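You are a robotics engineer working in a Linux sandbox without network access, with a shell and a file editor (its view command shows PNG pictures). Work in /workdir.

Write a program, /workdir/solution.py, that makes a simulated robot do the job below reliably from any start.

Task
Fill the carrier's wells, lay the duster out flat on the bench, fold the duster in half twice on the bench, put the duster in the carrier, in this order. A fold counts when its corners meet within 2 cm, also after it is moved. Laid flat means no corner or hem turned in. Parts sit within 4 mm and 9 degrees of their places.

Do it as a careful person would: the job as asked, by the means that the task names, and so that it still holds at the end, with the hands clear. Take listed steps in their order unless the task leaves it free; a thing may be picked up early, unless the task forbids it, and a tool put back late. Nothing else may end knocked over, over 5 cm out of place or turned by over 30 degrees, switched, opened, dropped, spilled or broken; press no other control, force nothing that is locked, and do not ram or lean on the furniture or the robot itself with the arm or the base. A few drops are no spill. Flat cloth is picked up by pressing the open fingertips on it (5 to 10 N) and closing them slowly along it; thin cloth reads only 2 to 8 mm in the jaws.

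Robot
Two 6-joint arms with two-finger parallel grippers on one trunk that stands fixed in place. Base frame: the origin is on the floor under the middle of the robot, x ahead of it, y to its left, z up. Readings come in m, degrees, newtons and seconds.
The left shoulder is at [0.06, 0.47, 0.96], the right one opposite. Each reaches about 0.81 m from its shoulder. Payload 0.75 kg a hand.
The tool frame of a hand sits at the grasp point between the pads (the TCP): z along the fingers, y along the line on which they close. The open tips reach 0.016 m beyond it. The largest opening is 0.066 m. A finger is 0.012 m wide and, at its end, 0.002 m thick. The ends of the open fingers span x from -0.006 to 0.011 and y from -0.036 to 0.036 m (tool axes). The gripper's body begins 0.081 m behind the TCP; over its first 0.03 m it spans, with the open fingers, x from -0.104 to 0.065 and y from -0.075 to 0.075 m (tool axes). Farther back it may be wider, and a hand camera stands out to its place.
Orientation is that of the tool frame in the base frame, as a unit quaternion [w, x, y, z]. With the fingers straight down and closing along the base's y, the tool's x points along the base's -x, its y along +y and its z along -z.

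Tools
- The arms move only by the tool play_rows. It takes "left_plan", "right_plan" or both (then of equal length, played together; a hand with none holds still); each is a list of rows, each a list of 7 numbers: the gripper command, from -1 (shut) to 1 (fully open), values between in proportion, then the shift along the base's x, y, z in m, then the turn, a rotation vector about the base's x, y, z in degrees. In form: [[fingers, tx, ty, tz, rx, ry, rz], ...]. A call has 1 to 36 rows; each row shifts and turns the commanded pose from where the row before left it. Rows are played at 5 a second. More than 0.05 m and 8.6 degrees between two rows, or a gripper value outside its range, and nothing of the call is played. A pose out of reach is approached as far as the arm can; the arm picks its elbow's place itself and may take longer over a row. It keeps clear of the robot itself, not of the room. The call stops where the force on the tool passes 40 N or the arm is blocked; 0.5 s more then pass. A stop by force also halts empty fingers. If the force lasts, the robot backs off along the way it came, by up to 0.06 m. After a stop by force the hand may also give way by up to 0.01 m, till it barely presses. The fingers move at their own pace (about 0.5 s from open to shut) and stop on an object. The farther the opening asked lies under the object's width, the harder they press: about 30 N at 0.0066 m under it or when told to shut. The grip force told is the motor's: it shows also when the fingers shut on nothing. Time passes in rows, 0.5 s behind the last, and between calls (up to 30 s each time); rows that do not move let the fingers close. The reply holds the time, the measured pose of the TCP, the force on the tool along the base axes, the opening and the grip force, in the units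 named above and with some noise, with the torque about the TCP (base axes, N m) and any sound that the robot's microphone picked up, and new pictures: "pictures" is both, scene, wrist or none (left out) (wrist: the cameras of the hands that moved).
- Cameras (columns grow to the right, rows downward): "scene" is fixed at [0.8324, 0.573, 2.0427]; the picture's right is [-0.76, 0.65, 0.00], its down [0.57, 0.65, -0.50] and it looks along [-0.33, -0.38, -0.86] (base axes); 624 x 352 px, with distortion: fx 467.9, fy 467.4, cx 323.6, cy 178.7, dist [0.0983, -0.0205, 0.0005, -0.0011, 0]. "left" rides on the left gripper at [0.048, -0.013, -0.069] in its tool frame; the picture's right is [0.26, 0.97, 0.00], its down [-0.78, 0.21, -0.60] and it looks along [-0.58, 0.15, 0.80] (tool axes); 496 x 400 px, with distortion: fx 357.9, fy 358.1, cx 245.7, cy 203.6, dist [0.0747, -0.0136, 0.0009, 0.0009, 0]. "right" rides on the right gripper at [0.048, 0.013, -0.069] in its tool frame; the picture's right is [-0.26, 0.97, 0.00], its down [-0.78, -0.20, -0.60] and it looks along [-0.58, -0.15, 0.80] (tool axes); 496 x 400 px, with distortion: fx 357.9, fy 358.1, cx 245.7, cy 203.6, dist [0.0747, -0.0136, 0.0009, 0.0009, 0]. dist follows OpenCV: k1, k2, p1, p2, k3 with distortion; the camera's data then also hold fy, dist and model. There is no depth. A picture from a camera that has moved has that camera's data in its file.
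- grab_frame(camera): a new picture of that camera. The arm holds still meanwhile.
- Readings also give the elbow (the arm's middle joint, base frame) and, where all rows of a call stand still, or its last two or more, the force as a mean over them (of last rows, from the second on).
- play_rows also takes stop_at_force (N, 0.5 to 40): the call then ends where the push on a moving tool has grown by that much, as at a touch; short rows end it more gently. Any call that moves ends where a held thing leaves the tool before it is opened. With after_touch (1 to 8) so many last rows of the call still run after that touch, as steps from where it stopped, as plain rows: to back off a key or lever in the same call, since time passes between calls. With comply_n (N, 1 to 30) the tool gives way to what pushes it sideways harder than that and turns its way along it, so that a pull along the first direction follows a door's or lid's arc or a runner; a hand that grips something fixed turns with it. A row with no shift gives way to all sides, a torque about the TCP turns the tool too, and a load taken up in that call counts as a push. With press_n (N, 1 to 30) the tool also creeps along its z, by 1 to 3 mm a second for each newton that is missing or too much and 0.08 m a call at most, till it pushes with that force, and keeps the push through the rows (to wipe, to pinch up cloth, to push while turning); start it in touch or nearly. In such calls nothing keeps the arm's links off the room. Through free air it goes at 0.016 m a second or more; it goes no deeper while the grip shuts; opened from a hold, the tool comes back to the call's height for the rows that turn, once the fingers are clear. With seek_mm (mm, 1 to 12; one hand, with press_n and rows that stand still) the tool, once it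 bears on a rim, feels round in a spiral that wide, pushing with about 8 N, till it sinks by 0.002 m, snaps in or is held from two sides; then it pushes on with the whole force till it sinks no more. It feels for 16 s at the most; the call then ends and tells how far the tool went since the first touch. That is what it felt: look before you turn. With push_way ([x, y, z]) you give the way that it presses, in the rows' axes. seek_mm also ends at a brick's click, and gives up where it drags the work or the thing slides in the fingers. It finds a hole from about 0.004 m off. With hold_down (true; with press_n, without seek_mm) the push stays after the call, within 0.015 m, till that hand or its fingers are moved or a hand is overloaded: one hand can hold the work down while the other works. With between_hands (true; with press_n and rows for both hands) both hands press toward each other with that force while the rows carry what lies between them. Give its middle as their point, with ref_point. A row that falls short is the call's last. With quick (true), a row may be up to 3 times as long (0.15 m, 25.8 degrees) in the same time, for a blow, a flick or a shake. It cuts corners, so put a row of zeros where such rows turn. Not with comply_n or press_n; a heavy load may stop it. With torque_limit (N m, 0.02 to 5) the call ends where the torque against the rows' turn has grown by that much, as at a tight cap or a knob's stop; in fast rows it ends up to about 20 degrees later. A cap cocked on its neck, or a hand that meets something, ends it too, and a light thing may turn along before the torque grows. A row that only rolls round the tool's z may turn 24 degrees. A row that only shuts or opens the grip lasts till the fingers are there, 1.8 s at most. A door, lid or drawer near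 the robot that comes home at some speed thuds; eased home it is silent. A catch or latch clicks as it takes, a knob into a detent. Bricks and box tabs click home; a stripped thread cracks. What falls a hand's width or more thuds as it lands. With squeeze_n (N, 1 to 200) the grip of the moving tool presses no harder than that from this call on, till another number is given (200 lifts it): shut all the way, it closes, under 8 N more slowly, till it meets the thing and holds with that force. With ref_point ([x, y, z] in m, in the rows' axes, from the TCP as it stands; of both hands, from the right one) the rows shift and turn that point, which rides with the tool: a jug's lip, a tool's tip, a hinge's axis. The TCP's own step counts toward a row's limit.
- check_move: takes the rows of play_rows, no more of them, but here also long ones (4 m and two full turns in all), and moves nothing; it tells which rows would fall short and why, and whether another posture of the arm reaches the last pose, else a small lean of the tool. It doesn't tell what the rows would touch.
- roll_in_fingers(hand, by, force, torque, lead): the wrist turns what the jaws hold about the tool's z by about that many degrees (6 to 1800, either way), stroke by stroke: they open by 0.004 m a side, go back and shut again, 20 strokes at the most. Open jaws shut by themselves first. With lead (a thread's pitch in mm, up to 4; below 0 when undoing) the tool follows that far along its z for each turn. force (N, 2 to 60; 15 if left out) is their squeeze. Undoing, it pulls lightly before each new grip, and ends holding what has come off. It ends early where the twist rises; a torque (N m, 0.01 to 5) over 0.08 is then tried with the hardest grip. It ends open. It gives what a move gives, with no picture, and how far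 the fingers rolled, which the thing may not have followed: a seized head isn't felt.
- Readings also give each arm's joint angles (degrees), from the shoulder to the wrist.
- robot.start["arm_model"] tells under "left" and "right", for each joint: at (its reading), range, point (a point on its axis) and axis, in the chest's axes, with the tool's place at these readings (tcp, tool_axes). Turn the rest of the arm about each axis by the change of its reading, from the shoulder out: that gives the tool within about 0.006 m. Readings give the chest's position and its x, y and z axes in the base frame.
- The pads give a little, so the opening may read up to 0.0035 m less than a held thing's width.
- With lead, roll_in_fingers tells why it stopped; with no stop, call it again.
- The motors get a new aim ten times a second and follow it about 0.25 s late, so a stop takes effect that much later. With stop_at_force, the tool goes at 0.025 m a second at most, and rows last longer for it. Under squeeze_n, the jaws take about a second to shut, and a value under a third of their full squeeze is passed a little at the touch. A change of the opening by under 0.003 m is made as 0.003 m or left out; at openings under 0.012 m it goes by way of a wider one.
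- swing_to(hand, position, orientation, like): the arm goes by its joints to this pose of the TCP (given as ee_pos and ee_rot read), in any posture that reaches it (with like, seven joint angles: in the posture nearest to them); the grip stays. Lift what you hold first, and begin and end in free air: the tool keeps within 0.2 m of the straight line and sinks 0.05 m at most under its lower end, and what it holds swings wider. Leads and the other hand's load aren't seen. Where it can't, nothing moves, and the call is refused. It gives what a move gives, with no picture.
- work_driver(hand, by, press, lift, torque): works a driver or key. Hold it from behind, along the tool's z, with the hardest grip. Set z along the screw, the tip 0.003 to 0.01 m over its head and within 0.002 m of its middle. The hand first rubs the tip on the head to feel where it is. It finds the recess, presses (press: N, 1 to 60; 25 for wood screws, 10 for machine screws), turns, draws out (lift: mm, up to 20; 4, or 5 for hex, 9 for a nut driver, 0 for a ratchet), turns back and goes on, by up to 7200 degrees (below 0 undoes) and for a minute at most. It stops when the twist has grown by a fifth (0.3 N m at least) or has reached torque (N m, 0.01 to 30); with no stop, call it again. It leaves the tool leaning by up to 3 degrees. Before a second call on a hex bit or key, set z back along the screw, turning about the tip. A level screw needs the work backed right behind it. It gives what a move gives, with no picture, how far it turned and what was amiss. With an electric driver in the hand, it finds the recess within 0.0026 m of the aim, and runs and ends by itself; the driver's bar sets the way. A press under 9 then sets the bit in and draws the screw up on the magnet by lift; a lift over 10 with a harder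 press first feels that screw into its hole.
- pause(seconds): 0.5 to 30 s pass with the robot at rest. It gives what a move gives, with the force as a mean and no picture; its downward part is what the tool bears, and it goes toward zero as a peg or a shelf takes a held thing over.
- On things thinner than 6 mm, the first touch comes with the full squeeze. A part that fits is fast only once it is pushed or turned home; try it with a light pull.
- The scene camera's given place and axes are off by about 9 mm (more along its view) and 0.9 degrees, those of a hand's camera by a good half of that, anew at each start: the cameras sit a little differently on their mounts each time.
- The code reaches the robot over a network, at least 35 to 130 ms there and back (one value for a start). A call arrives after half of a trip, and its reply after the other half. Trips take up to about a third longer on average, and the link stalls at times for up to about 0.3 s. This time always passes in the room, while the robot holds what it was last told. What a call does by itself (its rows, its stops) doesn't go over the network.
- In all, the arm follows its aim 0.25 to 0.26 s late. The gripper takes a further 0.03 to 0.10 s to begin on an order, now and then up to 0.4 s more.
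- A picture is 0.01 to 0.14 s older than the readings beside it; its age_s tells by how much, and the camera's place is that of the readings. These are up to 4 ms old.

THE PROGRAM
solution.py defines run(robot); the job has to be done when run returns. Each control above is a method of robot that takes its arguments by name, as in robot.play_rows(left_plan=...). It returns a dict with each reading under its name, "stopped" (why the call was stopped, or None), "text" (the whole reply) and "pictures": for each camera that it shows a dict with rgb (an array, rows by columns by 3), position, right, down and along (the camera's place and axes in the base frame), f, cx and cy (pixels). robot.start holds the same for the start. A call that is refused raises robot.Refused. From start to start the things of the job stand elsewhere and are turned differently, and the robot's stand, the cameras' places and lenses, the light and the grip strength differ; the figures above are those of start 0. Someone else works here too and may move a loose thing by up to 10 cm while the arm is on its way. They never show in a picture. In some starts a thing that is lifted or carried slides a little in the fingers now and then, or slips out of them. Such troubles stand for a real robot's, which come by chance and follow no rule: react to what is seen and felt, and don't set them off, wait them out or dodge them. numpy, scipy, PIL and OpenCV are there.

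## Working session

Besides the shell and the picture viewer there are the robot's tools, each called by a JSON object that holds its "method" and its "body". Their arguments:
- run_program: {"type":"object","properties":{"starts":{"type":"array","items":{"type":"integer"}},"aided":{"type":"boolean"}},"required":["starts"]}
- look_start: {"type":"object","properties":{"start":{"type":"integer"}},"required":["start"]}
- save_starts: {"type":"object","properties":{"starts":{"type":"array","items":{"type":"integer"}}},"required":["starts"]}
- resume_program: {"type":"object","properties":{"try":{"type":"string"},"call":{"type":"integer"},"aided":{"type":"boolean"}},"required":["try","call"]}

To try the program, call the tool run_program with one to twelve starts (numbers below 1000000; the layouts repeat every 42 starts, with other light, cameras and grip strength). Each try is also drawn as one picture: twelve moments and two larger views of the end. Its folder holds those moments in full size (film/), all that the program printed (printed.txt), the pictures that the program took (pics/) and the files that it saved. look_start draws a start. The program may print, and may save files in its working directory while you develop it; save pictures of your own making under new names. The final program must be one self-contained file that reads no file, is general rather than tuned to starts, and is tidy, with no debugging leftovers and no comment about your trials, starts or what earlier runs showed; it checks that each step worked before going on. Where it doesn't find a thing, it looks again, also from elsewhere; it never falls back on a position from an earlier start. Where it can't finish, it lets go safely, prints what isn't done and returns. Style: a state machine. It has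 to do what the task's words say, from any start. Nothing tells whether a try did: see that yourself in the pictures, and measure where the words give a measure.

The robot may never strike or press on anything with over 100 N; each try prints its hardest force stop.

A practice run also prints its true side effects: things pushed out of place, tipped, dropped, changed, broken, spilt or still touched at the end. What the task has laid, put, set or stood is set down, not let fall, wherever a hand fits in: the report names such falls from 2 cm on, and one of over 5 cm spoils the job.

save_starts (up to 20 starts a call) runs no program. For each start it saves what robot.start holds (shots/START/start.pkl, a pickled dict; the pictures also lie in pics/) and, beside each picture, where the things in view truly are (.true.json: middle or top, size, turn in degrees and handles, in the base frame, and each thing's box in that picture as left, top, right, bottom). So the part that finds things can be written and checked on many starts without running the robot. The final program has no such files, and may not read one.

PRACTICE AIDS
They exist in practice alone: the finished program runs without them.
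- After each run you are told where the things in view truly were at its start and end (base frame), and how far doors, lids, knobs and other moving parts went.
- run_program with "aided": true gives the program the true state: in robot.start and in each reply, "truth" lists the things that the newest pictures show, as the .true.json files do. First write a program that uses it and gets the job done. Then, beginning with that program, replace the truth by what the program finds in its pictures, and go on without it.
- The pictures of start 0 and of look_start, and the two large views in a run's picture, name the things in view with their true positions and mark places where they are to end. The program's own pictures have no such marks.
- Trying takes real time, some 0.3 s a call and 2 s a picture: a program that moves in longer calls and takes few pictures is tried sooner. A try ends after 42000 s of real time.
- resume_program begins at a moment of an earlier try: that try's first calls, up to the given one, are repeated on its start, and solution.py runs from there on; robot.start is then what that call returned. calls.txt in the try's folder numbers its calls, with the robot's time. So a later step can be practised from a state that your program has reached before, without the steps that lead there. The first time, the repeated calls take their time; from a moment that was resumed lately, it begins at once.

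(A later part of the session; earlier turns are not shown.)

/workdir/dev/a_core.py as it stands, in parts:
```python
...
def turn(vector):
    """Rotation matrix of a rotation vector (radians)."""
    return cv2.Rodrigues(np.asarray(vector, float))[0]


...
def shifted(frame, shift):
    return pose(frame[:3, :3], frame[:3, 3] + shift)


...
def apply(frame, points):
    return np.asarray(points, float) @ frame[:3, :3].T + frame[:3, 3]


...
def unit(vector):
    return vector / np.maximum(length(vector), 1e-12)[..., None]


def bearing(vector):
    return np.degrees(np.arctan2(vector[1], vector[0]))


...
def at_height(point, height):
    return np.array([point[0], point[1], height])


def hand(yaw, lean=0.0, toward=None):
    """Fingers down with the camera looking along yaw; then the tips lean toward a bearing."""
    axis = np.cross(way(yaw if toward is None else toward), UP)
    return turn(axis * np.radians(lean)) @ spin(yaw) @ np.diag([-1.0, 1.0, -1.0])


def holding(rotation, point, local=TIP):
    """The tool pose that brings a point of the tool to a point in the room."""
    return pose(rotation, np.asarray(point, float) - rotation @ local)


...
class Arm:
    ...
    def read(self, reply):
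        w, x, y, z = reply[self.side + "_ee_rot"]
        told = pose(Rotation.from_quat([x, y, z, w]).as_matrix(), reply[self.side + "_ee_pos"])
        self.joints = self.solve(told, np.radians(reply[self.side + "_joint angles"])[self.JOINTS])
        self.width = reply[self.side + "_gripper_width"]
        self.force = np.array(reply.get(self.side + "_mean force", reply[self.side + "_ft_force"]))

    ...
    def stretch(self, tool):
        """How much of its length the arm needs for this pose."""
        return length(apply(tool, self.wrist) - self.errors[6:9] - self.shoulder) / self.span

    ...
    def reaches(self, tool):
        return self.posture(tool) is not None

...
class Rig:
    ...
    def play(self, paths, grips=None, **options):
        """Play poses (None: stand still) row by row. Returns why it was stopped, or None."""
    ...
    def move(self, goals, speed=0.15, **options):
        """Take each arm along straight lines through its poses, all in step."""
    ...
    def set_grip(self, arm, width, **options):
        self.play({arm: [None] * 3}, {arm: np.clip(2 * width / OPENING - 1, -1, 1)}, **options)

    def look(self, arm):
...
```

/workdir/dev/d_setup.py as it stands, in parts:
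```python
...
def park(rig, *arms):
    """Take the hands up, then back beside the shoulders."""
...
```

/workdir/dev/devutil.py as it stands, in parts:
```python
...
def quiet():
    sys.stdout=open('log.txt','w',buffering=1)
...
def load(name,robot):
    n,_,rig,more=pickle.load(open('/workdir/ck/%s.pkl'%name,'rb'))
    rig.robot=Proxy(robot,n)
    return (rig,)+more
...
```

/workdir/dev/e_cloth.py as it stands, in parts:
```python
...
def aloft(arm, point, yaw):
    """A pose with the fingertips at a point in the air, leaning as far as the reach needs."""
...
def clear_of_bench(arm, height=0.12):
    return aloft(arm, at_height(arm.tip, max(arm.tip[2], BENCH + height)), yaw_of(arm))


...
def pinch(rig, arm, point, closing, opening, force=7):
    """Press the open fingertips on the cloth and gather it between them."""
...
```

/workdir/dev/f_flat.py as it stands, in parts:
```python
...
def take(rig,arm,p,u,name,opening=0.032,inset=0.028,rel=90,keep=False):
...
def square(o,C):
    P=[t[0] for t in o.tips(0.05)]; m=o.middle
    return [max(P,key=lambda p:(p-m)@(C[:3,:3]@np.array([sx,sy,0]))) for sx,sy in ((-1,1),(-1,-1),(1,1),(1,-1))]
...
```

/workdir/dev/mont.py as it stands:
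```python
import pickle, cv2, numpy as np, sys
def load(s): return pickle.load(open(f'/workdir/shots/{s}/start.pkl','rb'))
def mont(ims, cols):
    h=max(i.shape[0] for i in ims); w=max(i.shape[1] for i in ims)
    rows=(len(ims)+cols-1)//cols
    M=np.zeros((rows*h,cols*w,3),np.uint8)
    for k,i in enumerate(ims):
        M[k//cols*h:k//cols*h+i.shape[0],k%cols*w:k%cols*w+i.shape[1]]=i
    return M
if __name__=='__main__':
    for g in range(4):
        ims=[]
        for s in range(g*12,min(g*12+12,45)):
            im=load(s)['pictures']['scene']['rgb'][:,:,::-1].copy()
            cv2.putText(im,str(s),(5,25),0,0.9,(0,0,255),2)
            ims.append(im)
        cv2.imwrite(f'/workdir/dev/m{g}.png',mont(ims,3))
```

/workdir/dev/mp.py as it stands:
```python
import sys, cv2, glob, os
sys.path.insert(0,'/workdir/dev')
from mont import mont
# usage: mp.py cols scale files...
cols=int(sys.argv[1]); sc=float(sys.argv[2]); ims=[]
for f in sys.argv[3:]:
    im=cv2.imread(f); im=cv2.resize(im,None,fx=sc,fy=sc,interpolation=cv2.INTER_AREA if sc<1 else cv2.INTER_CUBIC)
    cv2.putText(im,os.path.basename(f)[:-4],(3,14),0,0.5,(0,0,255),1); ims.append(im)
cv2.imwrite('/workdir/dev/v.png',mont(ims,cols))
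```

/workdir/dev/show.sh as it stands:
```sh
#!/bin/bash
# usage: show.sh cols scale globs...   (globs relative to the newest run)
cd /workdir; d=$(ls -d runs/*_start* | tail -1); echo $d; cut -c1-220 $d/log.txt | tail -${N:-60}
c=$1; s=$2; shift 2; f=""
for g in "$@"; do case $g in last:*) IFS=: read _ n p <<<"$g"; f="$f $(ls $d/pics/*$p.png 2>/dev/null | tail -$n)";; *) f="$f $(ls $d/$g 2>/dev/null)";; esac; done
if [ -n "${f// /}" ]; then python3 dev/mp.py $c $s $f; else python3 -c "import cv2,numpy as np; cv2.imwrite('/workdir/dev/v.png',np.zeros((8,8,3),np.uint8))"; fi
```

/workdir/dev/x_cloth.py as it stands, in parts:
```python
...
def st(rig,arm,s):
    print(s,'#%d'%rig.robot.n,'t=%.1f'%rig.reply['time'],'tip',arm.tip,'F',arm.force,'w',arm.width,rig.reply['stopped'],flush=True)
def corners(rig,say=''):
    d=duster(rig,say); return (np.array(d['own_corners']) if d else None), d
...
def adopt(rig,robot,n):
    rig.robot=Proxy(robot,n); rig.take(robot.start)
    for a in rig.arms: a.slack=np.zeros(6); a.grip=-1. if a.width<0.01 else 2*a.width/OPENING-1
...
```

View /workdir/dev/v.png

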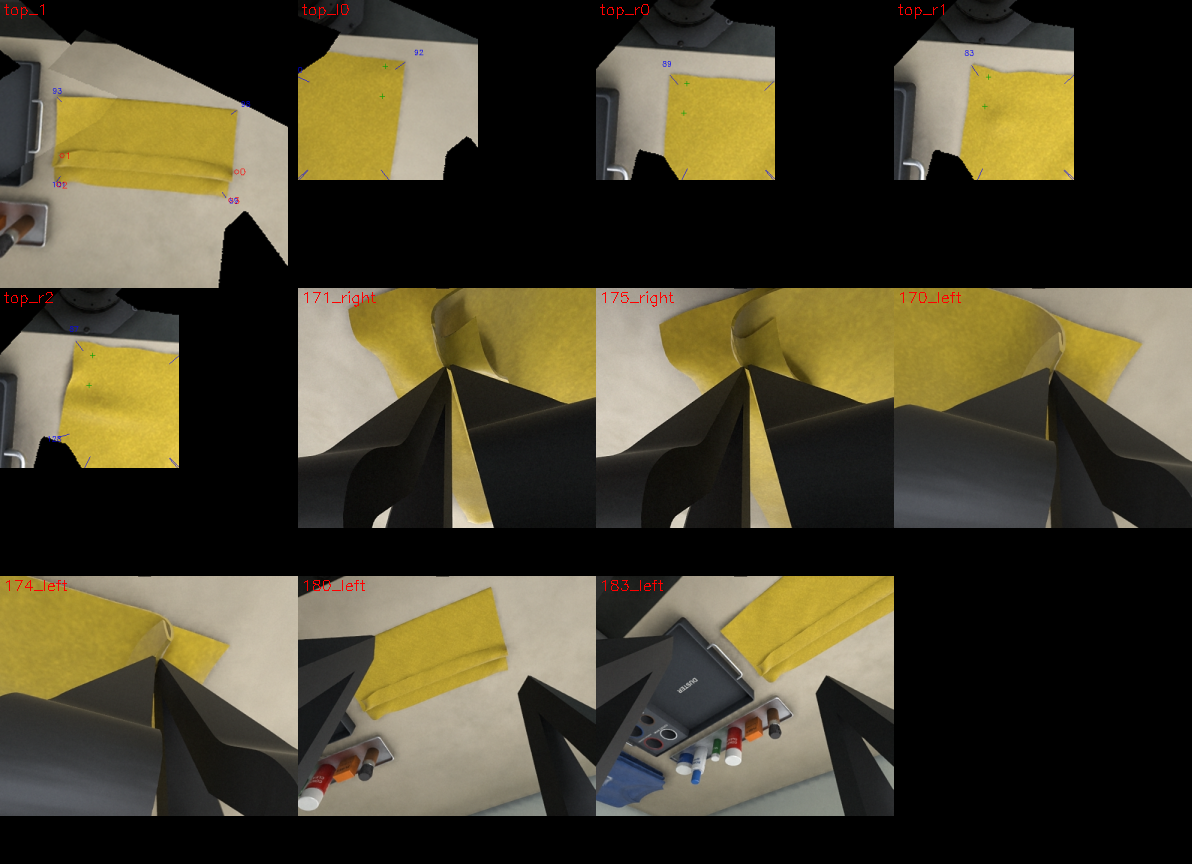

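```bash
cd /workdir; cat >> dev/f_flat.py <<'E'
def variant():
    k=int(open('/workdir/ck/variant').read()); open('/workdir/ck/variant','w').write(str(k+1)); return k
def tilt(T,axis,deg):
    return holding(turn(axis*np.radians(deg))@T[:3,:3],apply(T,TIP))
G=lambda w:2*w/OPENING-1
E
echo 0 > ck/variant
cat > solution.py <<'E'
import sys; sys.path.insert(0,'/workdir/dev')
from f_flat import *
def run(robot):
    quiet(); v=variant(); print('variant',v)
    rig,cal,o=load('hold1_1',robot); adopt(rig,robot,137); L=rig.left; R=rig.right; C=cal.carrier
    nl,nr,fl,fr=square(o,C); a=unit(fl+fr-nl-nr); b=unit(nl-nr); ya=bearing(a)
    fl=np.array([0.535,0.261,0.74])-[0.003,0.006,0]; fr=np.array([0.505,-0.063,0.74])-[0.003,0.003,0]
    end={L:fl-b*0.016,R:fr+b*0.018}
    def to(back,z,lean=0,speed=0.08,grip=None):
        rig.move({x:tilt(aloft(x,end[x]-a*back+UP*z,ya-x.inward),b,lean) for x in (L,R)},speed=speed,grips=None if grip is None else {L:G(grip),R:G(grip)})
    def op(w): rig.play({x:[None]*3 for x in (L,R)},{x:G(w) for x in (L,R)})
    if v==0: to(0.04,0.025); to(0.02,0.025); corners(rig,'down'); op(0.012); corners(rig,'open'); to(-0.03,0.03)
    if v==1: to(0.02,0.04); corners(rig,'down'); op(0.066); corners(rig,'open')
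    if v==2: to(0.04,0.025,35); to(0.015,0.022,35); corners(rig,'down'); op(0.03); corners(rig,'open'); to(-0.03,0.05,35)
    if v==3: to(0.05,0.014); to(0.02,0.012); corners(rig,'down'); op(0.008); corners(rig,'open'); to(-0.03,0.014)
    rig.move({x:clear_of_bench(x) for x in (L,R)}); c,d=corners(rig,'end'); print(c[0]-c[3],c[1]-c[2])
E
```

```text
(no output)
```

{"method": "resume_program", "body": {"try": "028_start1", "call": 137, "aided": true}}

```text
start 1: the program ran to its end; ended at 260 s after 8 calls; force stops 0; side effects: none; picture: runs/029_start1/film.png
truly, at the start (base frame, m): screen spray middle [0.57, -0.365, 0.796], turned -93.0 degrees; contact cleaner middle [0.578, -0.236, 0.791], turned -93.0 degrees; dusting brush middle [0.585, -0.111, 0.784], turned -93.0 degrees; heat paste middle [0.566, -0.43, 0.767], turned -93.0 degrees; solder dispenser middle [0.574, -0.3, 0.775], turned -93.0 degrees; fuse pack middle [0.581, -0.171, 0.77], turned -93.0 degrees; duster middle [0.51, 0.17, 0.761], its own corners [[0.484, 0.178, 0.741], [0.426, 0.112, 0.761], [0.634, 0.136, 0.741], [0.552, 0.273, 0.742]], 24% lying open; bench top [0.577, -0.206, 0.74], turned -93.0 degrees; carrier top [0.389, -0.21, 0.744], turned -93.0 degrees; house-call carrier middle [0.385, -0.275, 0.757], turned -93.0 degrees; long steel tray middle [0.576, -0.27, 0.746], turned -93.0 degrees; folded blue t-shirt middle [0.436, -0.683, 0.769], turned -92.0 degrees; folded blue t-shirt middle [0.442, -0.691, 0.749], turned -95.0 degrees
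truly, at the end (base frame, m): screen spray middle [0.57, -0.365, 0.796], turned -93.0 degrees; contact cleaner middle [0.578, -0.236, 0.791], turned -93.0 degrees; dusting brush middle [0.585, -0.111, 0.784], turned -93.0 degrees; heat paste middle [0.566, -0.43, 0.767], turned -93.0 degrees; solder dispenser middle [0.574, -0.3, 0.775], turned -93.0 degrees; fuse pack middle [0.581, -0.171, 0.77], turned -93.0 degrees; duster middle [0.451, 0.105, 0.742], its own corners [[0.493, 0.272, 0.745], [0.465, -0.055, 0.744], [0.52, -0.065, 0.741], [0.549, 0.259, 0.741]], 50% lying open; carrier top [0.389, -0.21, 0.744], turned -93.0 degrees; long steel tray middle [0.576, -0.27, 0.746], turned -93.0 degrees; house-call carrier middle [0.385, -0.275, 0.757], turned -93.0 degrees; blue plug middle [0.616, 0.578, 0.746], turned -93.0 degrees; blue lead middle [0.485, 0.584, 0.743]; white plug middle [0.622, 0.633, 0.746], turned -93.0 degrees; white lead middle [0.488, 0.639, 0.743]; blue plug middle [0.354, 0.593, 0.746], turned -93.0 degrees
```

{"method": "resume_program", "body": {"try": "028_start1", "call": 137, "aided": true}}

```text
start 1: the program ran to its end; ended at 258 s after 6 calls; force stops 0; side effects: none; picture: runs/030_start1/film.png
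truly, at the start (base frame, m): screen spray middle [0.57, -0.365, 0.796], turned -93.0 degrees; contact cleaner middle [0.578, -0.236, 0.791], turned -93.0 degrees; dusting brush middle [0.585, -0.111, 0.784], turned -93.0 degrees; heat paste middle [0.566, -0.43, 0.767], turned -93.0 degrees; solder dispenser middle [0.574, -0.3, 0.775], turned -93.0 degrees; fuse pack middle [0.581, -0.171, 0.77], turned -93.0 degrees; duster middle [0.51, 0.17, 0.761], its own corners [[0.484, 0.178, 0.741], [0.426, 0.112, 0.761], [0.634, 0.136, 0.741], [0.552, 0.273, 0.742]], 24% lying open; bench top [0.577, -0.206, 0.74], turned -93.0 degrees; carrier top [0.389, -0.21, 0.744], turned -93.0 degrees; house-call carrier middle [0.385, -0.275, 0.757], turned -93.0 degrees; long steel tray middle [0.576, -0.27, 0.746], turned -93.0 degrees; folded blue t-shirt middle [0.436, -0.683, 0.769], turned -92.0 degrees; folded blue t-shirt middle [0.442, -0.691, 0.749], turned -95.0 degrees
truly, at the end (base frame, m): screen spray middle [0.57, -0.365, 0.796], turned -93.0 degrees; contact cleaner middle [0.578, -0.236, 0.791], turned -93.0 degrees; dusting brush middle [0.585, -0.111, 0.784], turned -93.0 degrees; heat paste middle [0.566, -0.43, 0.767], turned -93.0 degrees; solder dispenser middle [0.574, -0.3, 0.775], turned -93.0 degrees; fuse pack middle [0.581, -0.171, 0.77], turned -93.0 degrees; duster middle [0.45, 0.106, 0.742], its own corners [[0.495, 0.273, 0.746], [0.465, -0.054, 0.745], [0.513, -0.066, 0.741], [0.551, 0.258, 0.741]], 49% lying open; carrier top [0.389, -0.21, 0.744], turned -93.0 degrees; long steel tray middle [0.576, -0.27, 0.746], turned -93.0 degrees; house-call carrier middle [0.385, -0.275, 0.757], turned -93.0 degrees; blue lead middle [0.485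, 0.584, 0.743]; blue plug middle [0.616, 0.578, 0.746], turned -93.0 degrees; blue plug middle [0.354, 0.593, 0.746], turned -93.0 degrees; white lead middle [0.488, 0.639, 0.743]; white plug middle [0.622, 0.633, 0.746], turned -93.0 degrees; white plug middle [0.354, 0.648, 0.746], turned -93.0 degrees
```

{"method": "resume_program", "body": {"try": "028_start1", "call": 137, "aided": true}}

```text
start 1: the program ran to its end; ended at 262 s after 8 calls; force stops 0; side effects: none; picture: runs/031_start1/film.png
truly, at the start (base frame, m): screen spray middle [0.57, -0.365, 0.796], turned -93.0 degrees; contact cleaner middle [0.578, -0.236, 0.791], turned -93.0 degrees; dusting brush middle [0.585, -0.111, 0.784], turned -93.0 degrees; heat paste middle [0.566, -0.43, 0.767], turned -93.0 degrees; solder dispenser middle [0.574, -0.3, 0.775], turned -93.0 degrees; fuse pack middle [0.581, -0.171, 0.77], turned -93.0 degrees; duster middle [0.51, 0.17, 0.761], its own corners [[0.484, 0.178, 0.741], [0.426, 0.112, 0.761], [0.634, 0.136, 0.741], [0.552, 0.273, 0.742]], 24% lying open; bench top [0.577, -0.206, 0.74], turned -93.0 degrees; carrier top [0.389, -0.21, 0.744], turned -93.0 degrees; house-call carrier middle [0.385, -0.275, 0.757], turned -93.0 degrees; long steel tray middle [0.576, -0.27, 0.746], turned -93.0 degrees; folded blue t-shirt middle [0.436, -0.683, 0.769], turned -92.0 degrees; folded blue t-shirt middle [0.442, -0.691, 0.749], turned -95.0 degrees
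truly, at the end (base frame, m): screen spray middle [0.57, -0.365, 0.796], turned -93.0 degrees; contact cleaner middle [0.578, -0.236, 0.791], turned -93.0 degrees; dusting brush middle [0.585, -0.111, 0.784], turned -93.0 degrees; heat paste middle [0.566, -0.43, 0.767], turned -93.0 degrees; solder dispenser middle [0.574, -0.3, 0.775], turned -93.0 degrees; fuse pack middle [0.581, -0.171, 0.77], turned -93.0 degrees; duster middle [0.436, 0.096, 0.742], its own corners [[0.468, 0.264, 0.746], [0.426, -0.056, 0.744], [0.519, -0.067, 0.741], [0.525, 0.256, 0.741]], 51% lying open; carrier top [0.389, -0.21, 0.744], turned -93.0 degrees; long steel tray middle [0.576, -0.27, 0.746], turned -93.0 degrees; house-call carrier middle [0.385, -0.275, 0.757], turned -93.0 degrees; blue lead middle [0.485, 0.584, 0.743]; blue plug middle [0.616, 0.578, 0.746], turned -93.0 degrees; white lead middle [0.488, 0.639, 0.743]; white plug middle [0.622, 0.633, 0.746], turned -93.0 degrees
```

{"method": "resume_program", "body": {"try": "028_start1", "call": 137, "aided": true}}

```text
start 1: the program ran to its end; ended at 261 s after 8 calls; force stops 0; side effects: none; picture: runs/032_start1/film.png
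truly, at the start (base frame, m): screen spray middle [0.57, -0.365, 0.796], turned -93.0 degrees; contact cleaner middle [0.578, -0.236, 0.791], turned -93.0 degrees; dusting brush middle [0.585, -0.111, 0.784], turned -93.0 degrees; heat paste middle [0.566, -0.43, 0.767], turned -93.0 degrees; solder dispenser middle [0.574, -0.3, 0.775], turned -93.0 degrees; fuse pack middle [0.581, -0.171, 0.77], turned -93.0 degrees; duster middle [0.51, 0.17, 0.761], its own corners [[0.484, 0.178, 0.741], [0.426, 0.112, 0.761], [0.634, 0.136, 0.741], [0.552, 0.273, 0.742]], 24% lying open; bench top [0.577, -0.206, 0.74], turned -93.0 degrees; carrier top [0.389, -0.21, 0.744], turned -93.0 degrees; house-call carrier middle [0.385, -0.275, 0.757], turned -93.0 degrees; long steel tray middle [0.576, -0.27, 0.746], turned -93.0 degrees; folded blue t-shirt middle [0.436, -0.683, 0.769], turned -92.0 degrees; folded blue t-shirt middle [0.442, -0.691, 0.749], turned -95.0 degrees
truly, at the end (base frame, m): screen spray middle [0.57, -0.365, 0.796], turned -93.0 degrees; contact cleaner middle [0.578, -0.236, 0.791], turned -93.0 degrees; dusting brush middle [0.585, -0.111, 0.784], turned -93.0 degrees; heat paste middle [0.566, -0.43, 0.767], turned -93.0 degrees; solder dispenser middle [0.574, -0.3, 0.775], turned -93.0 degrees; fuse pack middle [0.581, -0.171, 0.77], turned -93.0 degrees; duster middle [0.476, 0.084, 0.742], its own corners [[0.474, 0.256, 0.751], [0.506, -0.069, 0.745], [0.593, -0.054, 0.741], [0.528, 0.262, 0.741]], 51% lying open; carrier top [0.389, -0.21, 0.744], turned -93.0 degrees; long steel tray middle [0.576, -0.27, 0.746], turned -93.0 degrees; house-call carrier middle [0.385, -0.275, 0.757], turned -93.0 degrees; blue plug middle [0.616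, 0.578, 0.746], turned -93.0 degrees; blue lead middle [0.485, 0.584, 0.743]; white plug middle [0.622, 0.633, 0.746], turned -93.0 degrees; white lead middle [0.488, 0.639, 0.743]; blue plug middle [0.354, 0.593, 0.746], turned -93.0 degrees
```

```bash
cd /workdir; for d in $(ls -d runs/*_start* | tail -4); do cut -c1-200 $d/log.txt; done
```

```text
variant 0
down #140 open 0.5 top 0.769 own [[0.515, 0.268, 0.756], [0.467, -0.056, 0.754], [0.519, -0.066, 0.741], [0.548, 0.259, 0.741]] {}
open #142 open 0.5 top 0.759 own [[0.493, 0.272, 0.745], [0.465, -0.055, 0.744], [0.52, -0.065, 0.741], [0.549, 0.259, 0.741]] {}
end #145 open 0.5 top 0.759 own [[0.493, 0.272, 0.745], [0.465, -0.055, 0.744], [0.52, -0.065, 0.741], [0.549, 0.259, 0.741]] {}
[-0.056  0.013  0.004] [-0.055  0.01   0.003]
variant 1
down #139 open 0.49 top 0.78 own [[0.515, 0.269, 0.766], [0.466, -0.054, 0.759], [0.513, -0.067, 0.741], [0.55, 0.257, 0.741]] {}
open #141 open 0.49 top 0.759 own [[0.495, 0.273, 0.746], [0.465, -0.054, 0.745], [0.513, -0.066, 0.741], [0.551, 0.258, 0.741]] {}
end #143 open 0.49 top 0.759 own [[0.495, 0.273, 0.746], [0.465, -0.054, 0.745], [0.513, -0.066, 0.741], [0.551, 0.258, 0.741]] {}
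[-0.056  0.015  0.005] [-0.048  0.012  0.004]
variant 2
   #138 ['right hand out of reach, approached as far as the arm can: row 13 (row 13: joint 2 at its end (1 is at the shoulder); short by 0.006 m and 2.0 degrees)']
   #139 ['right hand out of reach, approached as far as the arm can: row 1 (row 1: joint 2 at its end (1 is at the shoulder); short by 0.005 m and 0.0 degrees)']
down #140 open 0.52 top 0.789 own [[0.487, 0.265, 0.753], [0.424, -0.056, 0.773], [0.519, -0.066, 0.741], [0.526, 0.254, 0.741]] {}
open #142 open 0.51 top 0.76 own [[0.467, 0.264, 0.747], [0.428, -0.056, 0.744], [0.519, -0.067, 0.741], [0.525, 0.255, 0.741]] {}
   #143 ['left hand out of reach, approached as far as the arm can: row 1 (row 1: joint 2 at its end (1 is at the shoulder); short by 0.015 m and 1.0 degrees)', 'right hand out of reach, approached as
end #145 open 0.51 top 0.76 own [[0.468, 0.264, 0.746], [0.426, -0.056, 0.744], [0.519, -0.067, 0.741], [0.525, 0.256, 0.741]] {}
[-0.057  0.008  0.005] [-0.093  0.011  0.003]
variant 3
   #139 play_rows t=255.2 stopped: stopped in row 2 (left hand): the held thing left the tool; the commanded pose is now the measured one
down #140 open 0.5 top 0.758 own [[0.493, 0.263, 0.746], [0.469, -0.062, 0.745], [0.546, -0.066, 0.741], [0.535, 0.256, 0.741]] {}
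open #142 open 0.5 top 0.758 own [[0.491, 0.263, 0.752], [0.466, -0.061, 0.745], [0.544, -0.066, 0.741], [0.536, 0.256, 0.741]] {}
end #145 open 0.51 top 0.76 own [[0.474, 0.256, 0.751], [0.506, -0.069, 0.745], [0.593, -0.054, 0.741], [0.528, 0.262, 0.741]] {}
[-0.054 -0.006  0.01 ] [-0.087 -0.015  0.004]
```

```bash
cd /workdir; python3 - <<'E'
import cv2,numpy as np,glob
fs=sorted(glob.glob('runs/028_start1/pics/*'))
a=[cv2.imread('runs/028_start1/pics/%s.png'%n) for n in ('170_left','174_left','171_right','175_right')]
cv2.imwrite('dev/v.png',np.vstack([np.hstack([cv2.resize(i[0:170,130:400],None,fx=2.2,fy=2.2,interpolation=cv2.INTER_CUBIC) for i in p]) for p in (a[:2],a[2:])]))
E
```

```text
(no output)
```

View /workdir/dev/v.png

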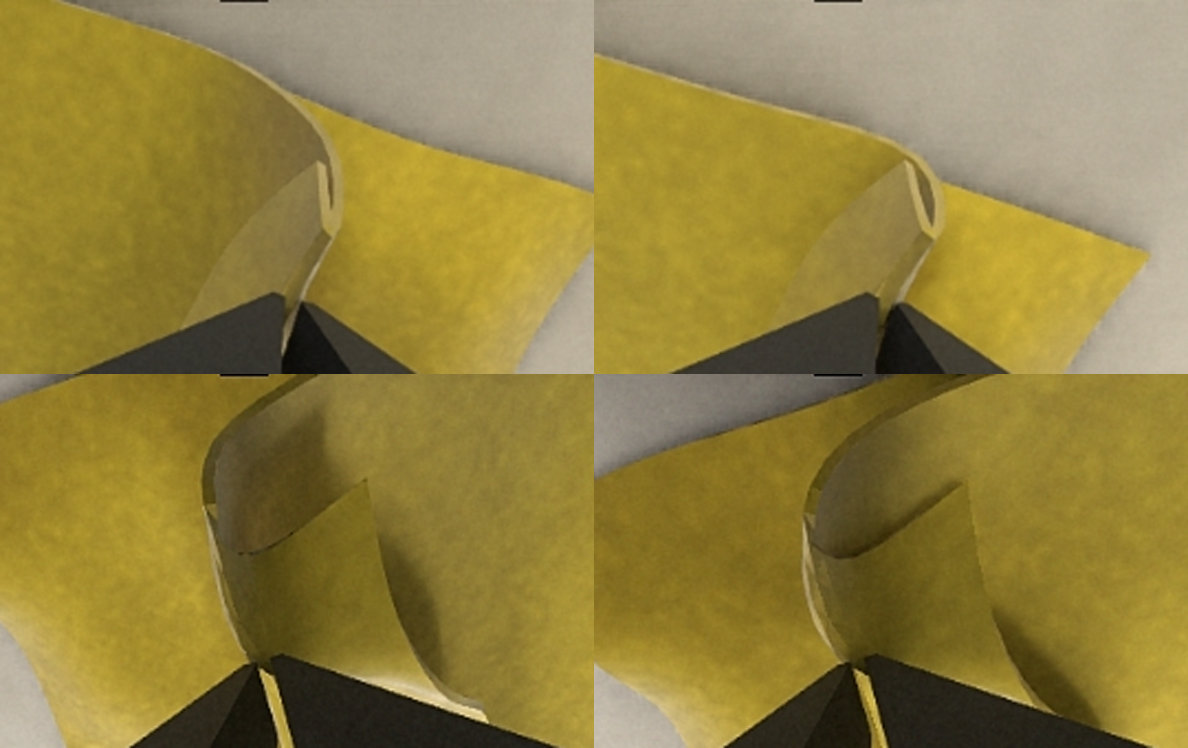

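```bash
cd /workdir; echo 0 > ck/variant
cat > solution.py <<'E'
import sys; sys.path.insert(0,'/workdir/dev')
from f_flat import *
def run(robot):
    quiet(); v=variant(); print('variant',v)
    rig,cal,o=load('hold1_1',robot); adopt(rig,robot,137); L=rig.left; R=rig.right; C=cal.carrier
    nl,nr,fl,fr=square(o,C); a=unit(fl+fr-nl-nr); b=unit(nl-nr); ya=bearing(a)
    fl=np.array([0.535,0.261,0.74])-[0.003,0.006,0]; fr=np.array([0.505,-0.063,0.74])-[0.003,0.003,0]
    end={L:fl-b*0.016,R:fr+b*0.018+UP*0.002}
    def to(back,z,lean=0,speed=0.08,grip=None):
        rig.move({x:tilt(aloft(x,end[x]-a*back+UP*z,ya-x.inward),b,lean) for x in (L,R)},speed=speed,grips=None if grip is None else {L:G(grip),R:G(grip)})
    def op(w): rig.play({x:[None]*3 for x in (L,R)},{x:G(w) for x in (L,R)})
    to(0.06,0.025); to(0.045,0.014); to(0.03,0.008); corners(rig,'down'); st(rig,L,'L'); st(rig,R,'R'); rig.look(L); rig.look(R)
    if v==0:
        for k in (1,2,3,4): to(0.03-0.006*k,0.008,grip=0.012*k); rig.look(L); rig.look(R)
    if v==1: op(0.066); rig.look(L); rig.look(R)
    corners(rig,'open')
    rig.move({x:clear_of_bench(x) for x in (L,R)}); c,d=corners(rig,'end'); print(c[0]-c[3],c[1]-c[2])
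    park(rig,R)
    for k,(w,f) in enumerate(((0.03,7),(0.05,7),(0.03,12),(0.066,10)) if v==1 else ()):
        c,d=corners(rig); q=at_height(c[3],BENCH)-a*0.09-b*(0.01+w/2)
        pinch(rig,L,q,bearing(b),w,f); st(rig,L,'pinched %s %s'%(w,f))
        rig.move({L:shifted(L.tool,UP*0.04)},speed=0.08); st(rig,L,'lifted'); corners(rig); rig.look(L)
        rig.move({L:shifted(L.tool,-UP*0.032)},speed=0.08); rig.set_grip(L,w); rig.move({L:clear_of_bench(L)})
E
```

```text
(no output)
```

{"method": "resume_program", "body": {"try": "028_start1", "call": 137, "aided": true}}

```text
start 1: the program ran to its end; ended at 274 s after 22 calls; force stops 0; side effects: none; picture: runs/033_start1/film.png
truly, at the start (base frame, m): screen spray middle [0.57, -0.365, 0.796], turned -93.0 degrees; contact cleaner middle [0.578, -0.236, 0.791], turned -93.0 degrees; dusting brush middle [0.585, -0.111, 0.784], turned -93.0 degrees; heat paste middle [0.566, -0.43, 0.767], turned -93.0 degrees; solder dispenser middle [0.574, -0.3, 0.775], turned -93.0 degrees; fuse pack middle [0.581, -0.171, 0.77], turned -93.0 degrees; duster middle [0.51, 0.17, 0.761], its own corners [[0.484, 0.178, 0.741], [0.426, 0.112, 0.761], [0.634, 0.136, 0.741], [0.552, 0.273, 0.742]], 24% lying open; bench top [0.577, -0.206, 0.74], turned -93.0 degrees; carrier top [0.389, -0.21, 0.744], turned -93.0 degrees; house-call carrier middle [0.385, -0.275, 0.757], turned -93.0 degrees; long steel tray middle [0.576, -0.27, 0.746], turned -93.0 degrees; folded blue t-shirt middle [0.436, -0.683, 0.769], turned -92.0 degrees; folded blue t-shirt middle [0.442, -0.691, 0.749], turned -95.0 degrees
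truly, at the end (base frame, m): screen spray middle [0.57, -0.365, 0.796], turned -93.0 degrees; contact cleaner middle [0.578, -0.236, 0.791], turned -93.0 degrees; dusting brush middle [0.585, -0.111, 0.784], turned -93.0 degrees; heat paste middle [0.566, -0.43, 0.767], turned -93.0 degrees; solder dispenser middle [0.574, -0.3, 0.775], turned -93.0 degrees; fuse pack middle [0.581, -0.171, 0.77], turned -93.0 degrees; duster middle [0.455, 0.097, 0.743], its own corners [[0.48, 0.265, 0.753], [0.447, -0.061, 0.744], [0.532, -0.065, 0.741], [0.555, 0.25, 0.741]], 49% lying open; carrier top [0.389, -0.21, 0.744], turned -93.0 degrees; folded blue t-shirt middle [0.436, -0.683, 0.769], turned -92.0 degrees; house-call carrier middle [0.385, -0.275, 0.757], turned -93.0 degrees; blue plug middle [0.616, 0.578, 0.746], turned -93.0 degrees; blue lead middle [0.485, 0.584, 0.743]; blue plug middle [0.354, 0.593, 0.746], turned -93.0 degrees; white lead middle [0.488, 0.639, 0.743]; white plug middle [0.622, 0.633, 0.746], turned -93.0 degrees; long steel tray middle [0.576, -0.27, 0.746], turned -93.0 degrees
```

{"method": "resume_program", "body": {"try": "028_start1", "call": 137, "aided": true}}

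```text
start 1: the program ran to its end; ended at 335 s after 61 calls; force stops 0; side effects: none; picture: runs/034_start1/film.png
truly, at the start (base frame, m): screen spray middle [0.57, -0.365, 0.796], turned -93.0 degrees; contact cleaner middle [0.578, -0.236, 0.791], turned -93.0 degrees; dusting brush middle [0.585, -0.111, 0.784], turned -93.0 degrees; heat paste middle [0.566, -0.43, 0.767], turned -93.0 degrees; solder dispenser middle [0.574, -0.3, 0.775], turned -93.0 degrees; fuse pack middle [0.581, -0.171, 0.77], turned -93.0 degrees; duster middle [0.51, 0.17, 0.761], its own corners [[0.484, 0.178, 0.741], [0.426, 0.112, 0.761], [0.634, 0.136, 0.741], [0.552, 0.273, 0.742]], 24% lying open; bench top [0.577, -0.206, 0.74], turned -93.0 degrees; carrier top [0.389, -0.21, 0.744], turned -93.0 degrees; house-call carrier middle [0.385, -0.275, 0.757], turned -93.0 degrees; long steel tray middle [0.576, -0.27, 0.746], turned -93.0 degrees; folded blue t-shirt middle [0.436, -0.683, 0.769], turned -92.0 degrees; folded blue t-shirt middle [0.442, -0.691, 0.749], turned -95.0 degrees
truly, at the end (base frame, m): screen spray middle [0.57, -0.365, 0.796], turned -93.0 degrees; contact cleaner middle [0.578, -0.236, 0.791], turned -93.0 degrees; dusting brush middle [0.585, -0.111, 0.784], turned -93.0 degrees; heat paste middle [0.566, -0.43, 0.767], turned -93.0 degrees; solder dispenser middle [0.574, -0.3, 0.775], turned -93.0 degrees; fuse pack middle [0.581, -0.171, 0.77], turned -93.0 degrees; duster middle [0.449, 0.122, 0.744], its own corners [[0.473, 0.281, 0.749], [0.43, -0.019, 0.744], [0.511, -0.059, 0.741], [0.555, 0.27, 0.741]], 50% lying open; carrier top [0.389, -0.21, 0.744], turned -93.0 degrees; folded blue t-shirt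 middle [0.436, -0.683, 0.769], turned -92.0 degrees; house-call carrier middle [0.385, -0.275, 0.757], turned -93.0 degrees; blue lead middle [0.485, 0.584, 0.743]; blue plug middle [0.616, 0.578, 0.746], turned -93.0 degrees; white lead middle [0.488, 0.639, 0.743]; long steel tray middle [0.576, -0.27, 0.746], turned -93.0 degrees
```

```bash
cd /workdir; for d in $(ls -d runs/*_start* | tail -2); do cut -c1-200 $d/log.txt; done; cat > dev/crop.py <<'E'
import cv2,sys,numpy as np
sys.path.insert(0,'/workdir/dev')
from mont import mont
cols=int(sys.argv[1]); x0,x1,y0,y1=map(int,sys.argv[2].split(',')); sc=float(sys.argv[3]); ims=[]
for f in sys.argv[4:]:
    im=cv2.resize(cv2.imread(f)[y0:y1,x0:x1],None,fx=sc,fy=sc,interpolation=cv2.INTER_CUBIC if sc>1 else cv2.INTER_AREA); cv2.putText(im,f.split('/')[-1][:-4],(3,14),0,0.45,(0,0,255),1); ims.append(im)
cv2.imwrite('/workdir/dev/v.png',mont(ims,cols))
E
a=$(ls -d runs/*_start* | tail -2 | head -1); b=$(ls -d runs/*_start* | tail -1); python3 dev/crop.py 5 110,410,0,190 0.9 $(ls $a/pics/*left.png | tail -5) $(ls $a/pics/*right.png | tail -5) $(ls $b/pics/*left.png | tail -5)
```

```text
variant 0
down #141 open 0.49 top 0.758 own [[0.492, 0.271, 0.746], [0.457, -0.056, 0.746], [0.532, -0.063, 0.741], [0.557, 0.245, 0.742]] {}
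L #141 t=255.2 tip [0.4993 0.2456 0.7476] F [-5.9  3.3  1.3] w 0.0003 None
R #141 t=255.2 tip [ 0.4742 -0.0446  0.7507] F [ 6.1  7.4 -0.8] w 0.0017 None
open #156 open 0.49 top 0.758 own [[0.493, 0.266, 0.753], [0.457, -0.055, 0.745], [0.533, -0.062, 0.742], [0.555, 0.248, 0.741]] {}
end #158 open 0.49 top 0.762 own [[0.48, 0.265, 0.753], [0.447, -0.061, 0.744], [0.532, -0.065, 0.741], [0.555, 0.25, 0.741]] {}
[-0.075  0.015  0.012] [-0.085  0.004  0.003]
variant 1
down #141 open 0.5 top 0.757 own [[0.492, 0.271, 0.746], [0.458, -0.057, 0.746], [0.533, -0.064, 0.741], [0.558, 0.246, 0.743]] {}
L #141 t=255.7 tip [0.5011 0.2446 0.7467] F [-6.2  3.   1.8] w 0.0003 None
R #141 t=255.7 tip [ 0.4751 -0.0453  0.7509] F [ 6.3  7.8 -1. ] w 0.0017 None
open #147 open 0.5 top 0.755 own [[0.456, 0.272, 0.748], [0.429, -0.054, 0.746], [0.505, -0.068, 0.741], [0.528, 0.259, 0.741]] {}
end #149 open 0.5 top 0.76 own [[0.454, 0.27, 0.747], [0.421, -0.057, 0.744], [0.506, -0.068, 0.741], [0.532, 0.258, 0.741]] {}
[-0.078  0.012  0.006] [-0.085  0.011  0.003]
 #151 open 0.5 top 0.76 own [[0.454, 0.27, 0.747], [0.421, -0.057, 0.744], [0.506, -0.068, 0.741], [0.532, 0.258, 0.741]] {}
pinched 0.03 7 #156 t=276.6 tip [0.4409 0.2443 0.7446] F [-0.74  1.41 10.45] w 0.0078 None
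lifted #157 t=277.8 tip [0.4405 0.2425 0.784 ] F [ 0.4  0.2 -3.9] w 0.002 None
 #158 open 0.51 top 0.799 own [[0.456, 0.258, 0.791], [0.421, -0.057, 0.744], [0.506, -0.068, 0.741], [0.541, 0.258, 0.741]] {}
 #163 open 0.51 top 0.768 own [[0.461, 0.269, 0.756], [0.421, -0.057, 0.744], [0.506, -0.068, 0.741], [0.545, 0.255, 0.741]] {}
pinched 0.05 7 #168 t=291.6 tip [0.4579 0.2276 0.7443] F [-2.88  1.78  8.45] w 0.0027 None
lifted #169 t=292.9 tip [0.4532 0.2301 0.7768] F [ 0.6 -0.4 -3.6] w 0.0027 None
 #170 open 0.5 top 0.791 own [[0.472, 0.251, 0.771], [0.416, -0.035, 0.744], [0.508, -0.06, 0.741], [0.55, 0.263, 0.741]] {}
 #175 open 0.5 top 0.764 own [[0.473, 0.27, 0.75], [0.416, -0.036, 0.744], [0.508, -0.06, 0.741], [0.551, 0.262, 0.741]] {}
pinched 0.03 12 #180 t=305.9 tip [0.4652 0.2402 0.7443] F [-2.14  0.11 12.73] w 0.0024 None
lifted #181 t=307.1 tip [0.4593 0.2448 0.774 ] F [ 0.  -0.2 -3.6] w 0.0024 None
 #182 open 0.5 top 0.802 own [[0.47, 0.252, 0.802], [0.417, -0.034, 0.744], [0.507, -0.059, 0.741], [0.558, 0.263, 0.741]] {}
 #187 open 0.5 top 0.773 own [[0.467, 0.27, 0.764], [0.422, -0.048, 0.745], [0.506, -0.067, 0.741], [0.555, 0.252, 0.741]] {}
pinched 0.066 10 #192 t=327.6 tip [0.4706 0.2171 0.7445] F [-2.31  2.   11.03] w 0.0031 None
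lifted #193 t=328.9 tip [0.4628 0.2166 0.776 ] F [ 1.6 -1.3 -3.2] w 0.0031 None
 #194 open 0.49 top 0.79 own [[0.471, 0.241, 0.769], [0.422, -0.024, 0.744], [0.504, -0.07, 0.741], [0.56, 0.252, 0.747]] {}
```

View /workdir/dev/v.png

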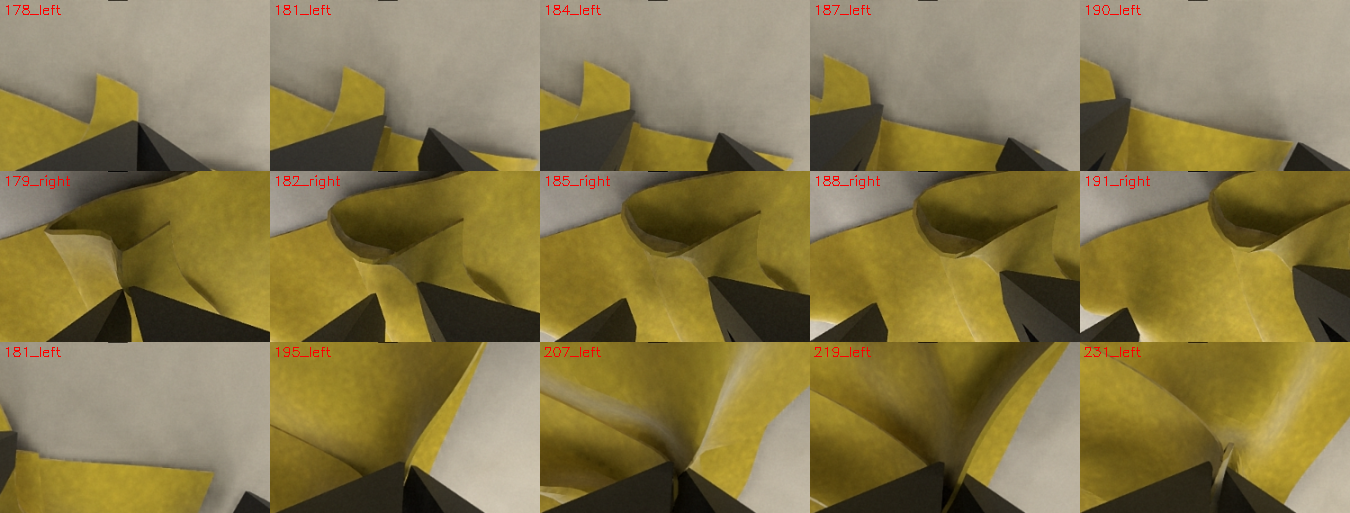

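```bash
cd /workdir; cat >> dev/f_flat.py <<'E'
def lower_tip(rot,w):
    s=-np.sign(rot[2,1]); return TIP+np.array([0,s*(w/2+0.002),0])
def scoop(rig,arm,p,a,yaw,lean,w,force,depth=0.025,tag=''):
    rot=hand(yaw,lean,bearing(a)); loc=lower_tip(rot,w); s=at_height(p-a*0.015,BENCH)
    T=holding(rot,s,loc); print('reach',arm.reaches(T),arm.stretch(T))
    rig.move({arm:[shifted(T,UP*0.08),shifted(T,UP*0.03)]},grips={arm:G(w)}); rig.move({arm:shifted(T,UP*0.006)},speed=0.06)
    rig.play({arm:[None]*6},press_n=force,push_way=[0,0,-1]); print('down',apply(arm.tool,loc),arm.force)
    n=int((0.015+depth)/0.004)
    rig.take(rig.robot.play_rows(**{arm.side+'_plan':[[G(w),*map(float,a*0.004),0,0,0]]*n},press_n=force,push_way=[0,0,-1])); print('slid',apply(arm.tool,loc),arm.force)
    corners(rig,'slid'); rig.look(arm)
    return rot,apply(arm.tool,loc)
E
cat > solution.py <<'E'
import sys; sys.path.insert(0,'/workdir/dev')
from f_flat import *
def run(robot):
    quiet()
    rig,cal,o=load('fold1_1',robot); L=rig.left; R=rig.right; C=cal.carrier
    for lean,w,f,back in ((60,0.05,5,0.09),(50,0.03,8,0.11),(64,0.066,10,0.07),(35,0.03,8,0.09)):
        c,d=corners(rig,'before'); b=unit(at_height(c[3]-c[2],0)); a=np.cross(b,UP)
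        p=at_height(c[3],BENCH)-a*back-[0.003,0.006,0]
        rot,q=scoop(rig,L,p,-b,bearing(a),lean,w,f)
        rig.move({L:shifted(L.tool,UP*0.015)},speed=0.05); rig.look(L); corners(rig,'raised')
        rig.move({L:[shifted(L.tool,b*0.05+UP*0.02),shifted(L.tool,b*0.05+UP*0.08)]})
E
```

```text
(no output)
```

{"method": "resume_program", "body": {"try": "028_start1", "call": 151, "aided": true}}

```text
start 1: the program ran to its end; ended at 319 s after 44 calls; force stops 0; side effects: none; picture: runs/035_start1/film.png
truly, at the start (base frame, m): screen spray middle [0.57, -0.365, 0.796], turned -93.0 degrees; contact cleaner middle [0.578, -0.236, 0.791], turned -93.0 degrees; dusting brush middle [0.585, -0.111, 0.784], turned -93.0 degrees; heat paste middle [0.566, -0.43, 0.767], turned -93.0 degrees; solder dispenser middle [0.574, -0.3, 0.775], turned -93.0 degrees; fuse pack middle [0.581, -0.171, 0.77], turned -93.0 degrees; duster middle [0.51, 0.17, 0.761], its own corners [[0.484, 0.178, 0.741], [0.426, 0.112, 0.761], [0.634, 0.136, 0.741], [0.552, 0.273, 0.742]], 24% lying open; bench top [0.577, -0.206, 0.74], turned -93.0 degrees; carrier top [0.389, -0.21, 0.744], turned -93.0 degrees; house-call carrier middle [0.385, -0.275, 0.757], turned -93.0 degrees; long steel tray middle [0.576, -0.27, 0.746], turned -93.0 degrees; folded blue t-shirt middle [0.436, -0.683, 0.769], turned -92.0 degrees; folded blue t-shirt middle [0.442, -0.691, 0.749], turned -95.0 degrees
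truly, at the end (base frame, m): screen spray middle [0.57, -0.365, 0.796], turned -93.0 degrees; contact cleaner middle [0.578, -0.236, 0.791], turned -93.0 degrees; dusting brush middle [0.585, -0.111, 0.784], turned -93.0 degrees; heat paste middle [0.566, -0.43, 0.767], turned -93.0 degrees; solder dispenser middle [0.574, -0.3, 0.775], turned -93.0 degrees; fuse pack middle [0.581, -0.171, 0.77], turned -93.0 degrees; duster middle [0.435, 0.091, 0.742], its own corners [[0.47, 0.258, 0.749], [0.455, -0.069, 0.744], [0.51, -0.074, 0.741], [0.523, 0.251, 0.741]], 50% lying open; carrier top [0.389, -0.21, 0.744], turned -93.0 degrees; folded blue t-shirt middle [0.436, -0.683, 0.769], turned -92.0 degrees; blue lead middle [0.485, 0.584, 0.743]; house-call carrier middle [0.385, -0.275, 0.757], turned -93.0 degrees; blue plug middle [0.616, 0.578, 0.746], turned -93.0 degrees; white lead middle [0.488, 0.639, 0.743]; white plug middle [0.622, 0.633, 0.746], turned -93.0 degrees; yellow lead middle [0.491, 0.694, 0.743]; long steel tray middle [0.576, -0.27, 0.746], turned -93.0 degrees
```

```bash
cd /workdir; dev/show.sh 4 0.6 last:8:left
```

```text
runs/035_start1
before #152 open 0.49 top 0.761 own [[0.484, 0.272, 0.747], [0.453, -0.055, 0.744], [0.508, -0.062, 0.741], [0.537, 0.261, 0.741]] {}
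reach True 0.6904161109894684
down [0.4446 0.2767 0.7401] [-6.25  1.99  7.3 ]
slid [0.4419 0.2394 0.7407] [-4.2  3.1  4. ]
slid #157 open 0.49 top 0.761 own [[0.48, 0.259, 0.748], [0.454, -0.063, 0.744], [0.509, -0.068, 0.741], [0.528, 0.252, 0.741]] {}
raised #161 open 0.48 top 0.768 own [[0.478, 0.26, 0.758], [0.454, -0.063, 0.744], [0.509, -0.068, 0.741], [0.526, 0.254, 0.741]] {}
before #163 open 0.49 top 0.76 own [[0.476, 0.263, 0.747], [0.454, -0.063, 0.744], [0.509, -0.068, 0.741], [0.53, 0.254, 0.741]] {}
reach True 0.6338068731313307
down [0.4171 0.2707 0.7402] [-7.74  3.22 11.49]
slid [0.4168 0.24   0.7401] [-13.   12.4  19. ]
slid #168 open 0.49 top 0.763 own [[0.473, 0.261, 0.749], [0.454, -0.063, 0.744], [0.509, -0.069, 0.741], [0.525, 0.255, 0.741]] {}
raised #172 open 0.49 top 0.768 own [[0.471, 0.262, 0.753], [0.454, -0.063, 0.744], [0.509, -0.069, 0.741], [0.527, 0.254, 0.741]] {}
before #174 open 0.5 top 0.761 own [[0.473, 0.263, 0.747], [0.454, -0.063, 0.744], [0.509, -0.069, 0.741], [0.529, 0.254, 0.741]] {}
reach True 0.703757699048451
down [0.4577 0.2699 0.7397] [-8.18  2.87 11.58]
slid [0.4692 0.2554 0.7402] [-4.   8.4  8.5]
slid #179 open 0.5 top 0.761 own [[0.474, 0.263, 0.747], [0.454, -0.063, 0.744], [0.509, -0.069, 0.741], [0.529, 0.254, 0.741]] {}
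raised #183 open 0.49 top 0.775 own [[0.473, 0.259, 0.766], [0.454, -0.063, 0.744], [0.509, -0.069, 0.741], [0.51, 0.255, 0.741]] {}
before #185 open 0.5 top 0.761 own [[0.472, 0.263, 0.749], [0.454, -0.063, 0.744], [0.509, -0.069, 0.741], [0.524, 0.256, 0.741]] {}
reach True 0.6524803094272532
down [0.4309 0.2693 0.7408] [-7.9   3.77 10.95]
slid [0.4308 0.2395 0.7408] [-16.5  14.1  24.4]
slid #190 open 0.49 top 0.764 own [[0.47, 0.259, 0.753], [0.454, -0.063, 0.744], [0.509, -0.069, 0.741], [0.521, 0.254, 0.741]] {}
raised #194 open 0.49 top 0.768 own [[0.468, 0.254, 0.758], [0.455, -0.069, 0.744], [0.51, -0.074, 0.741], [0.517, 0.251, 0.741]] {}
```

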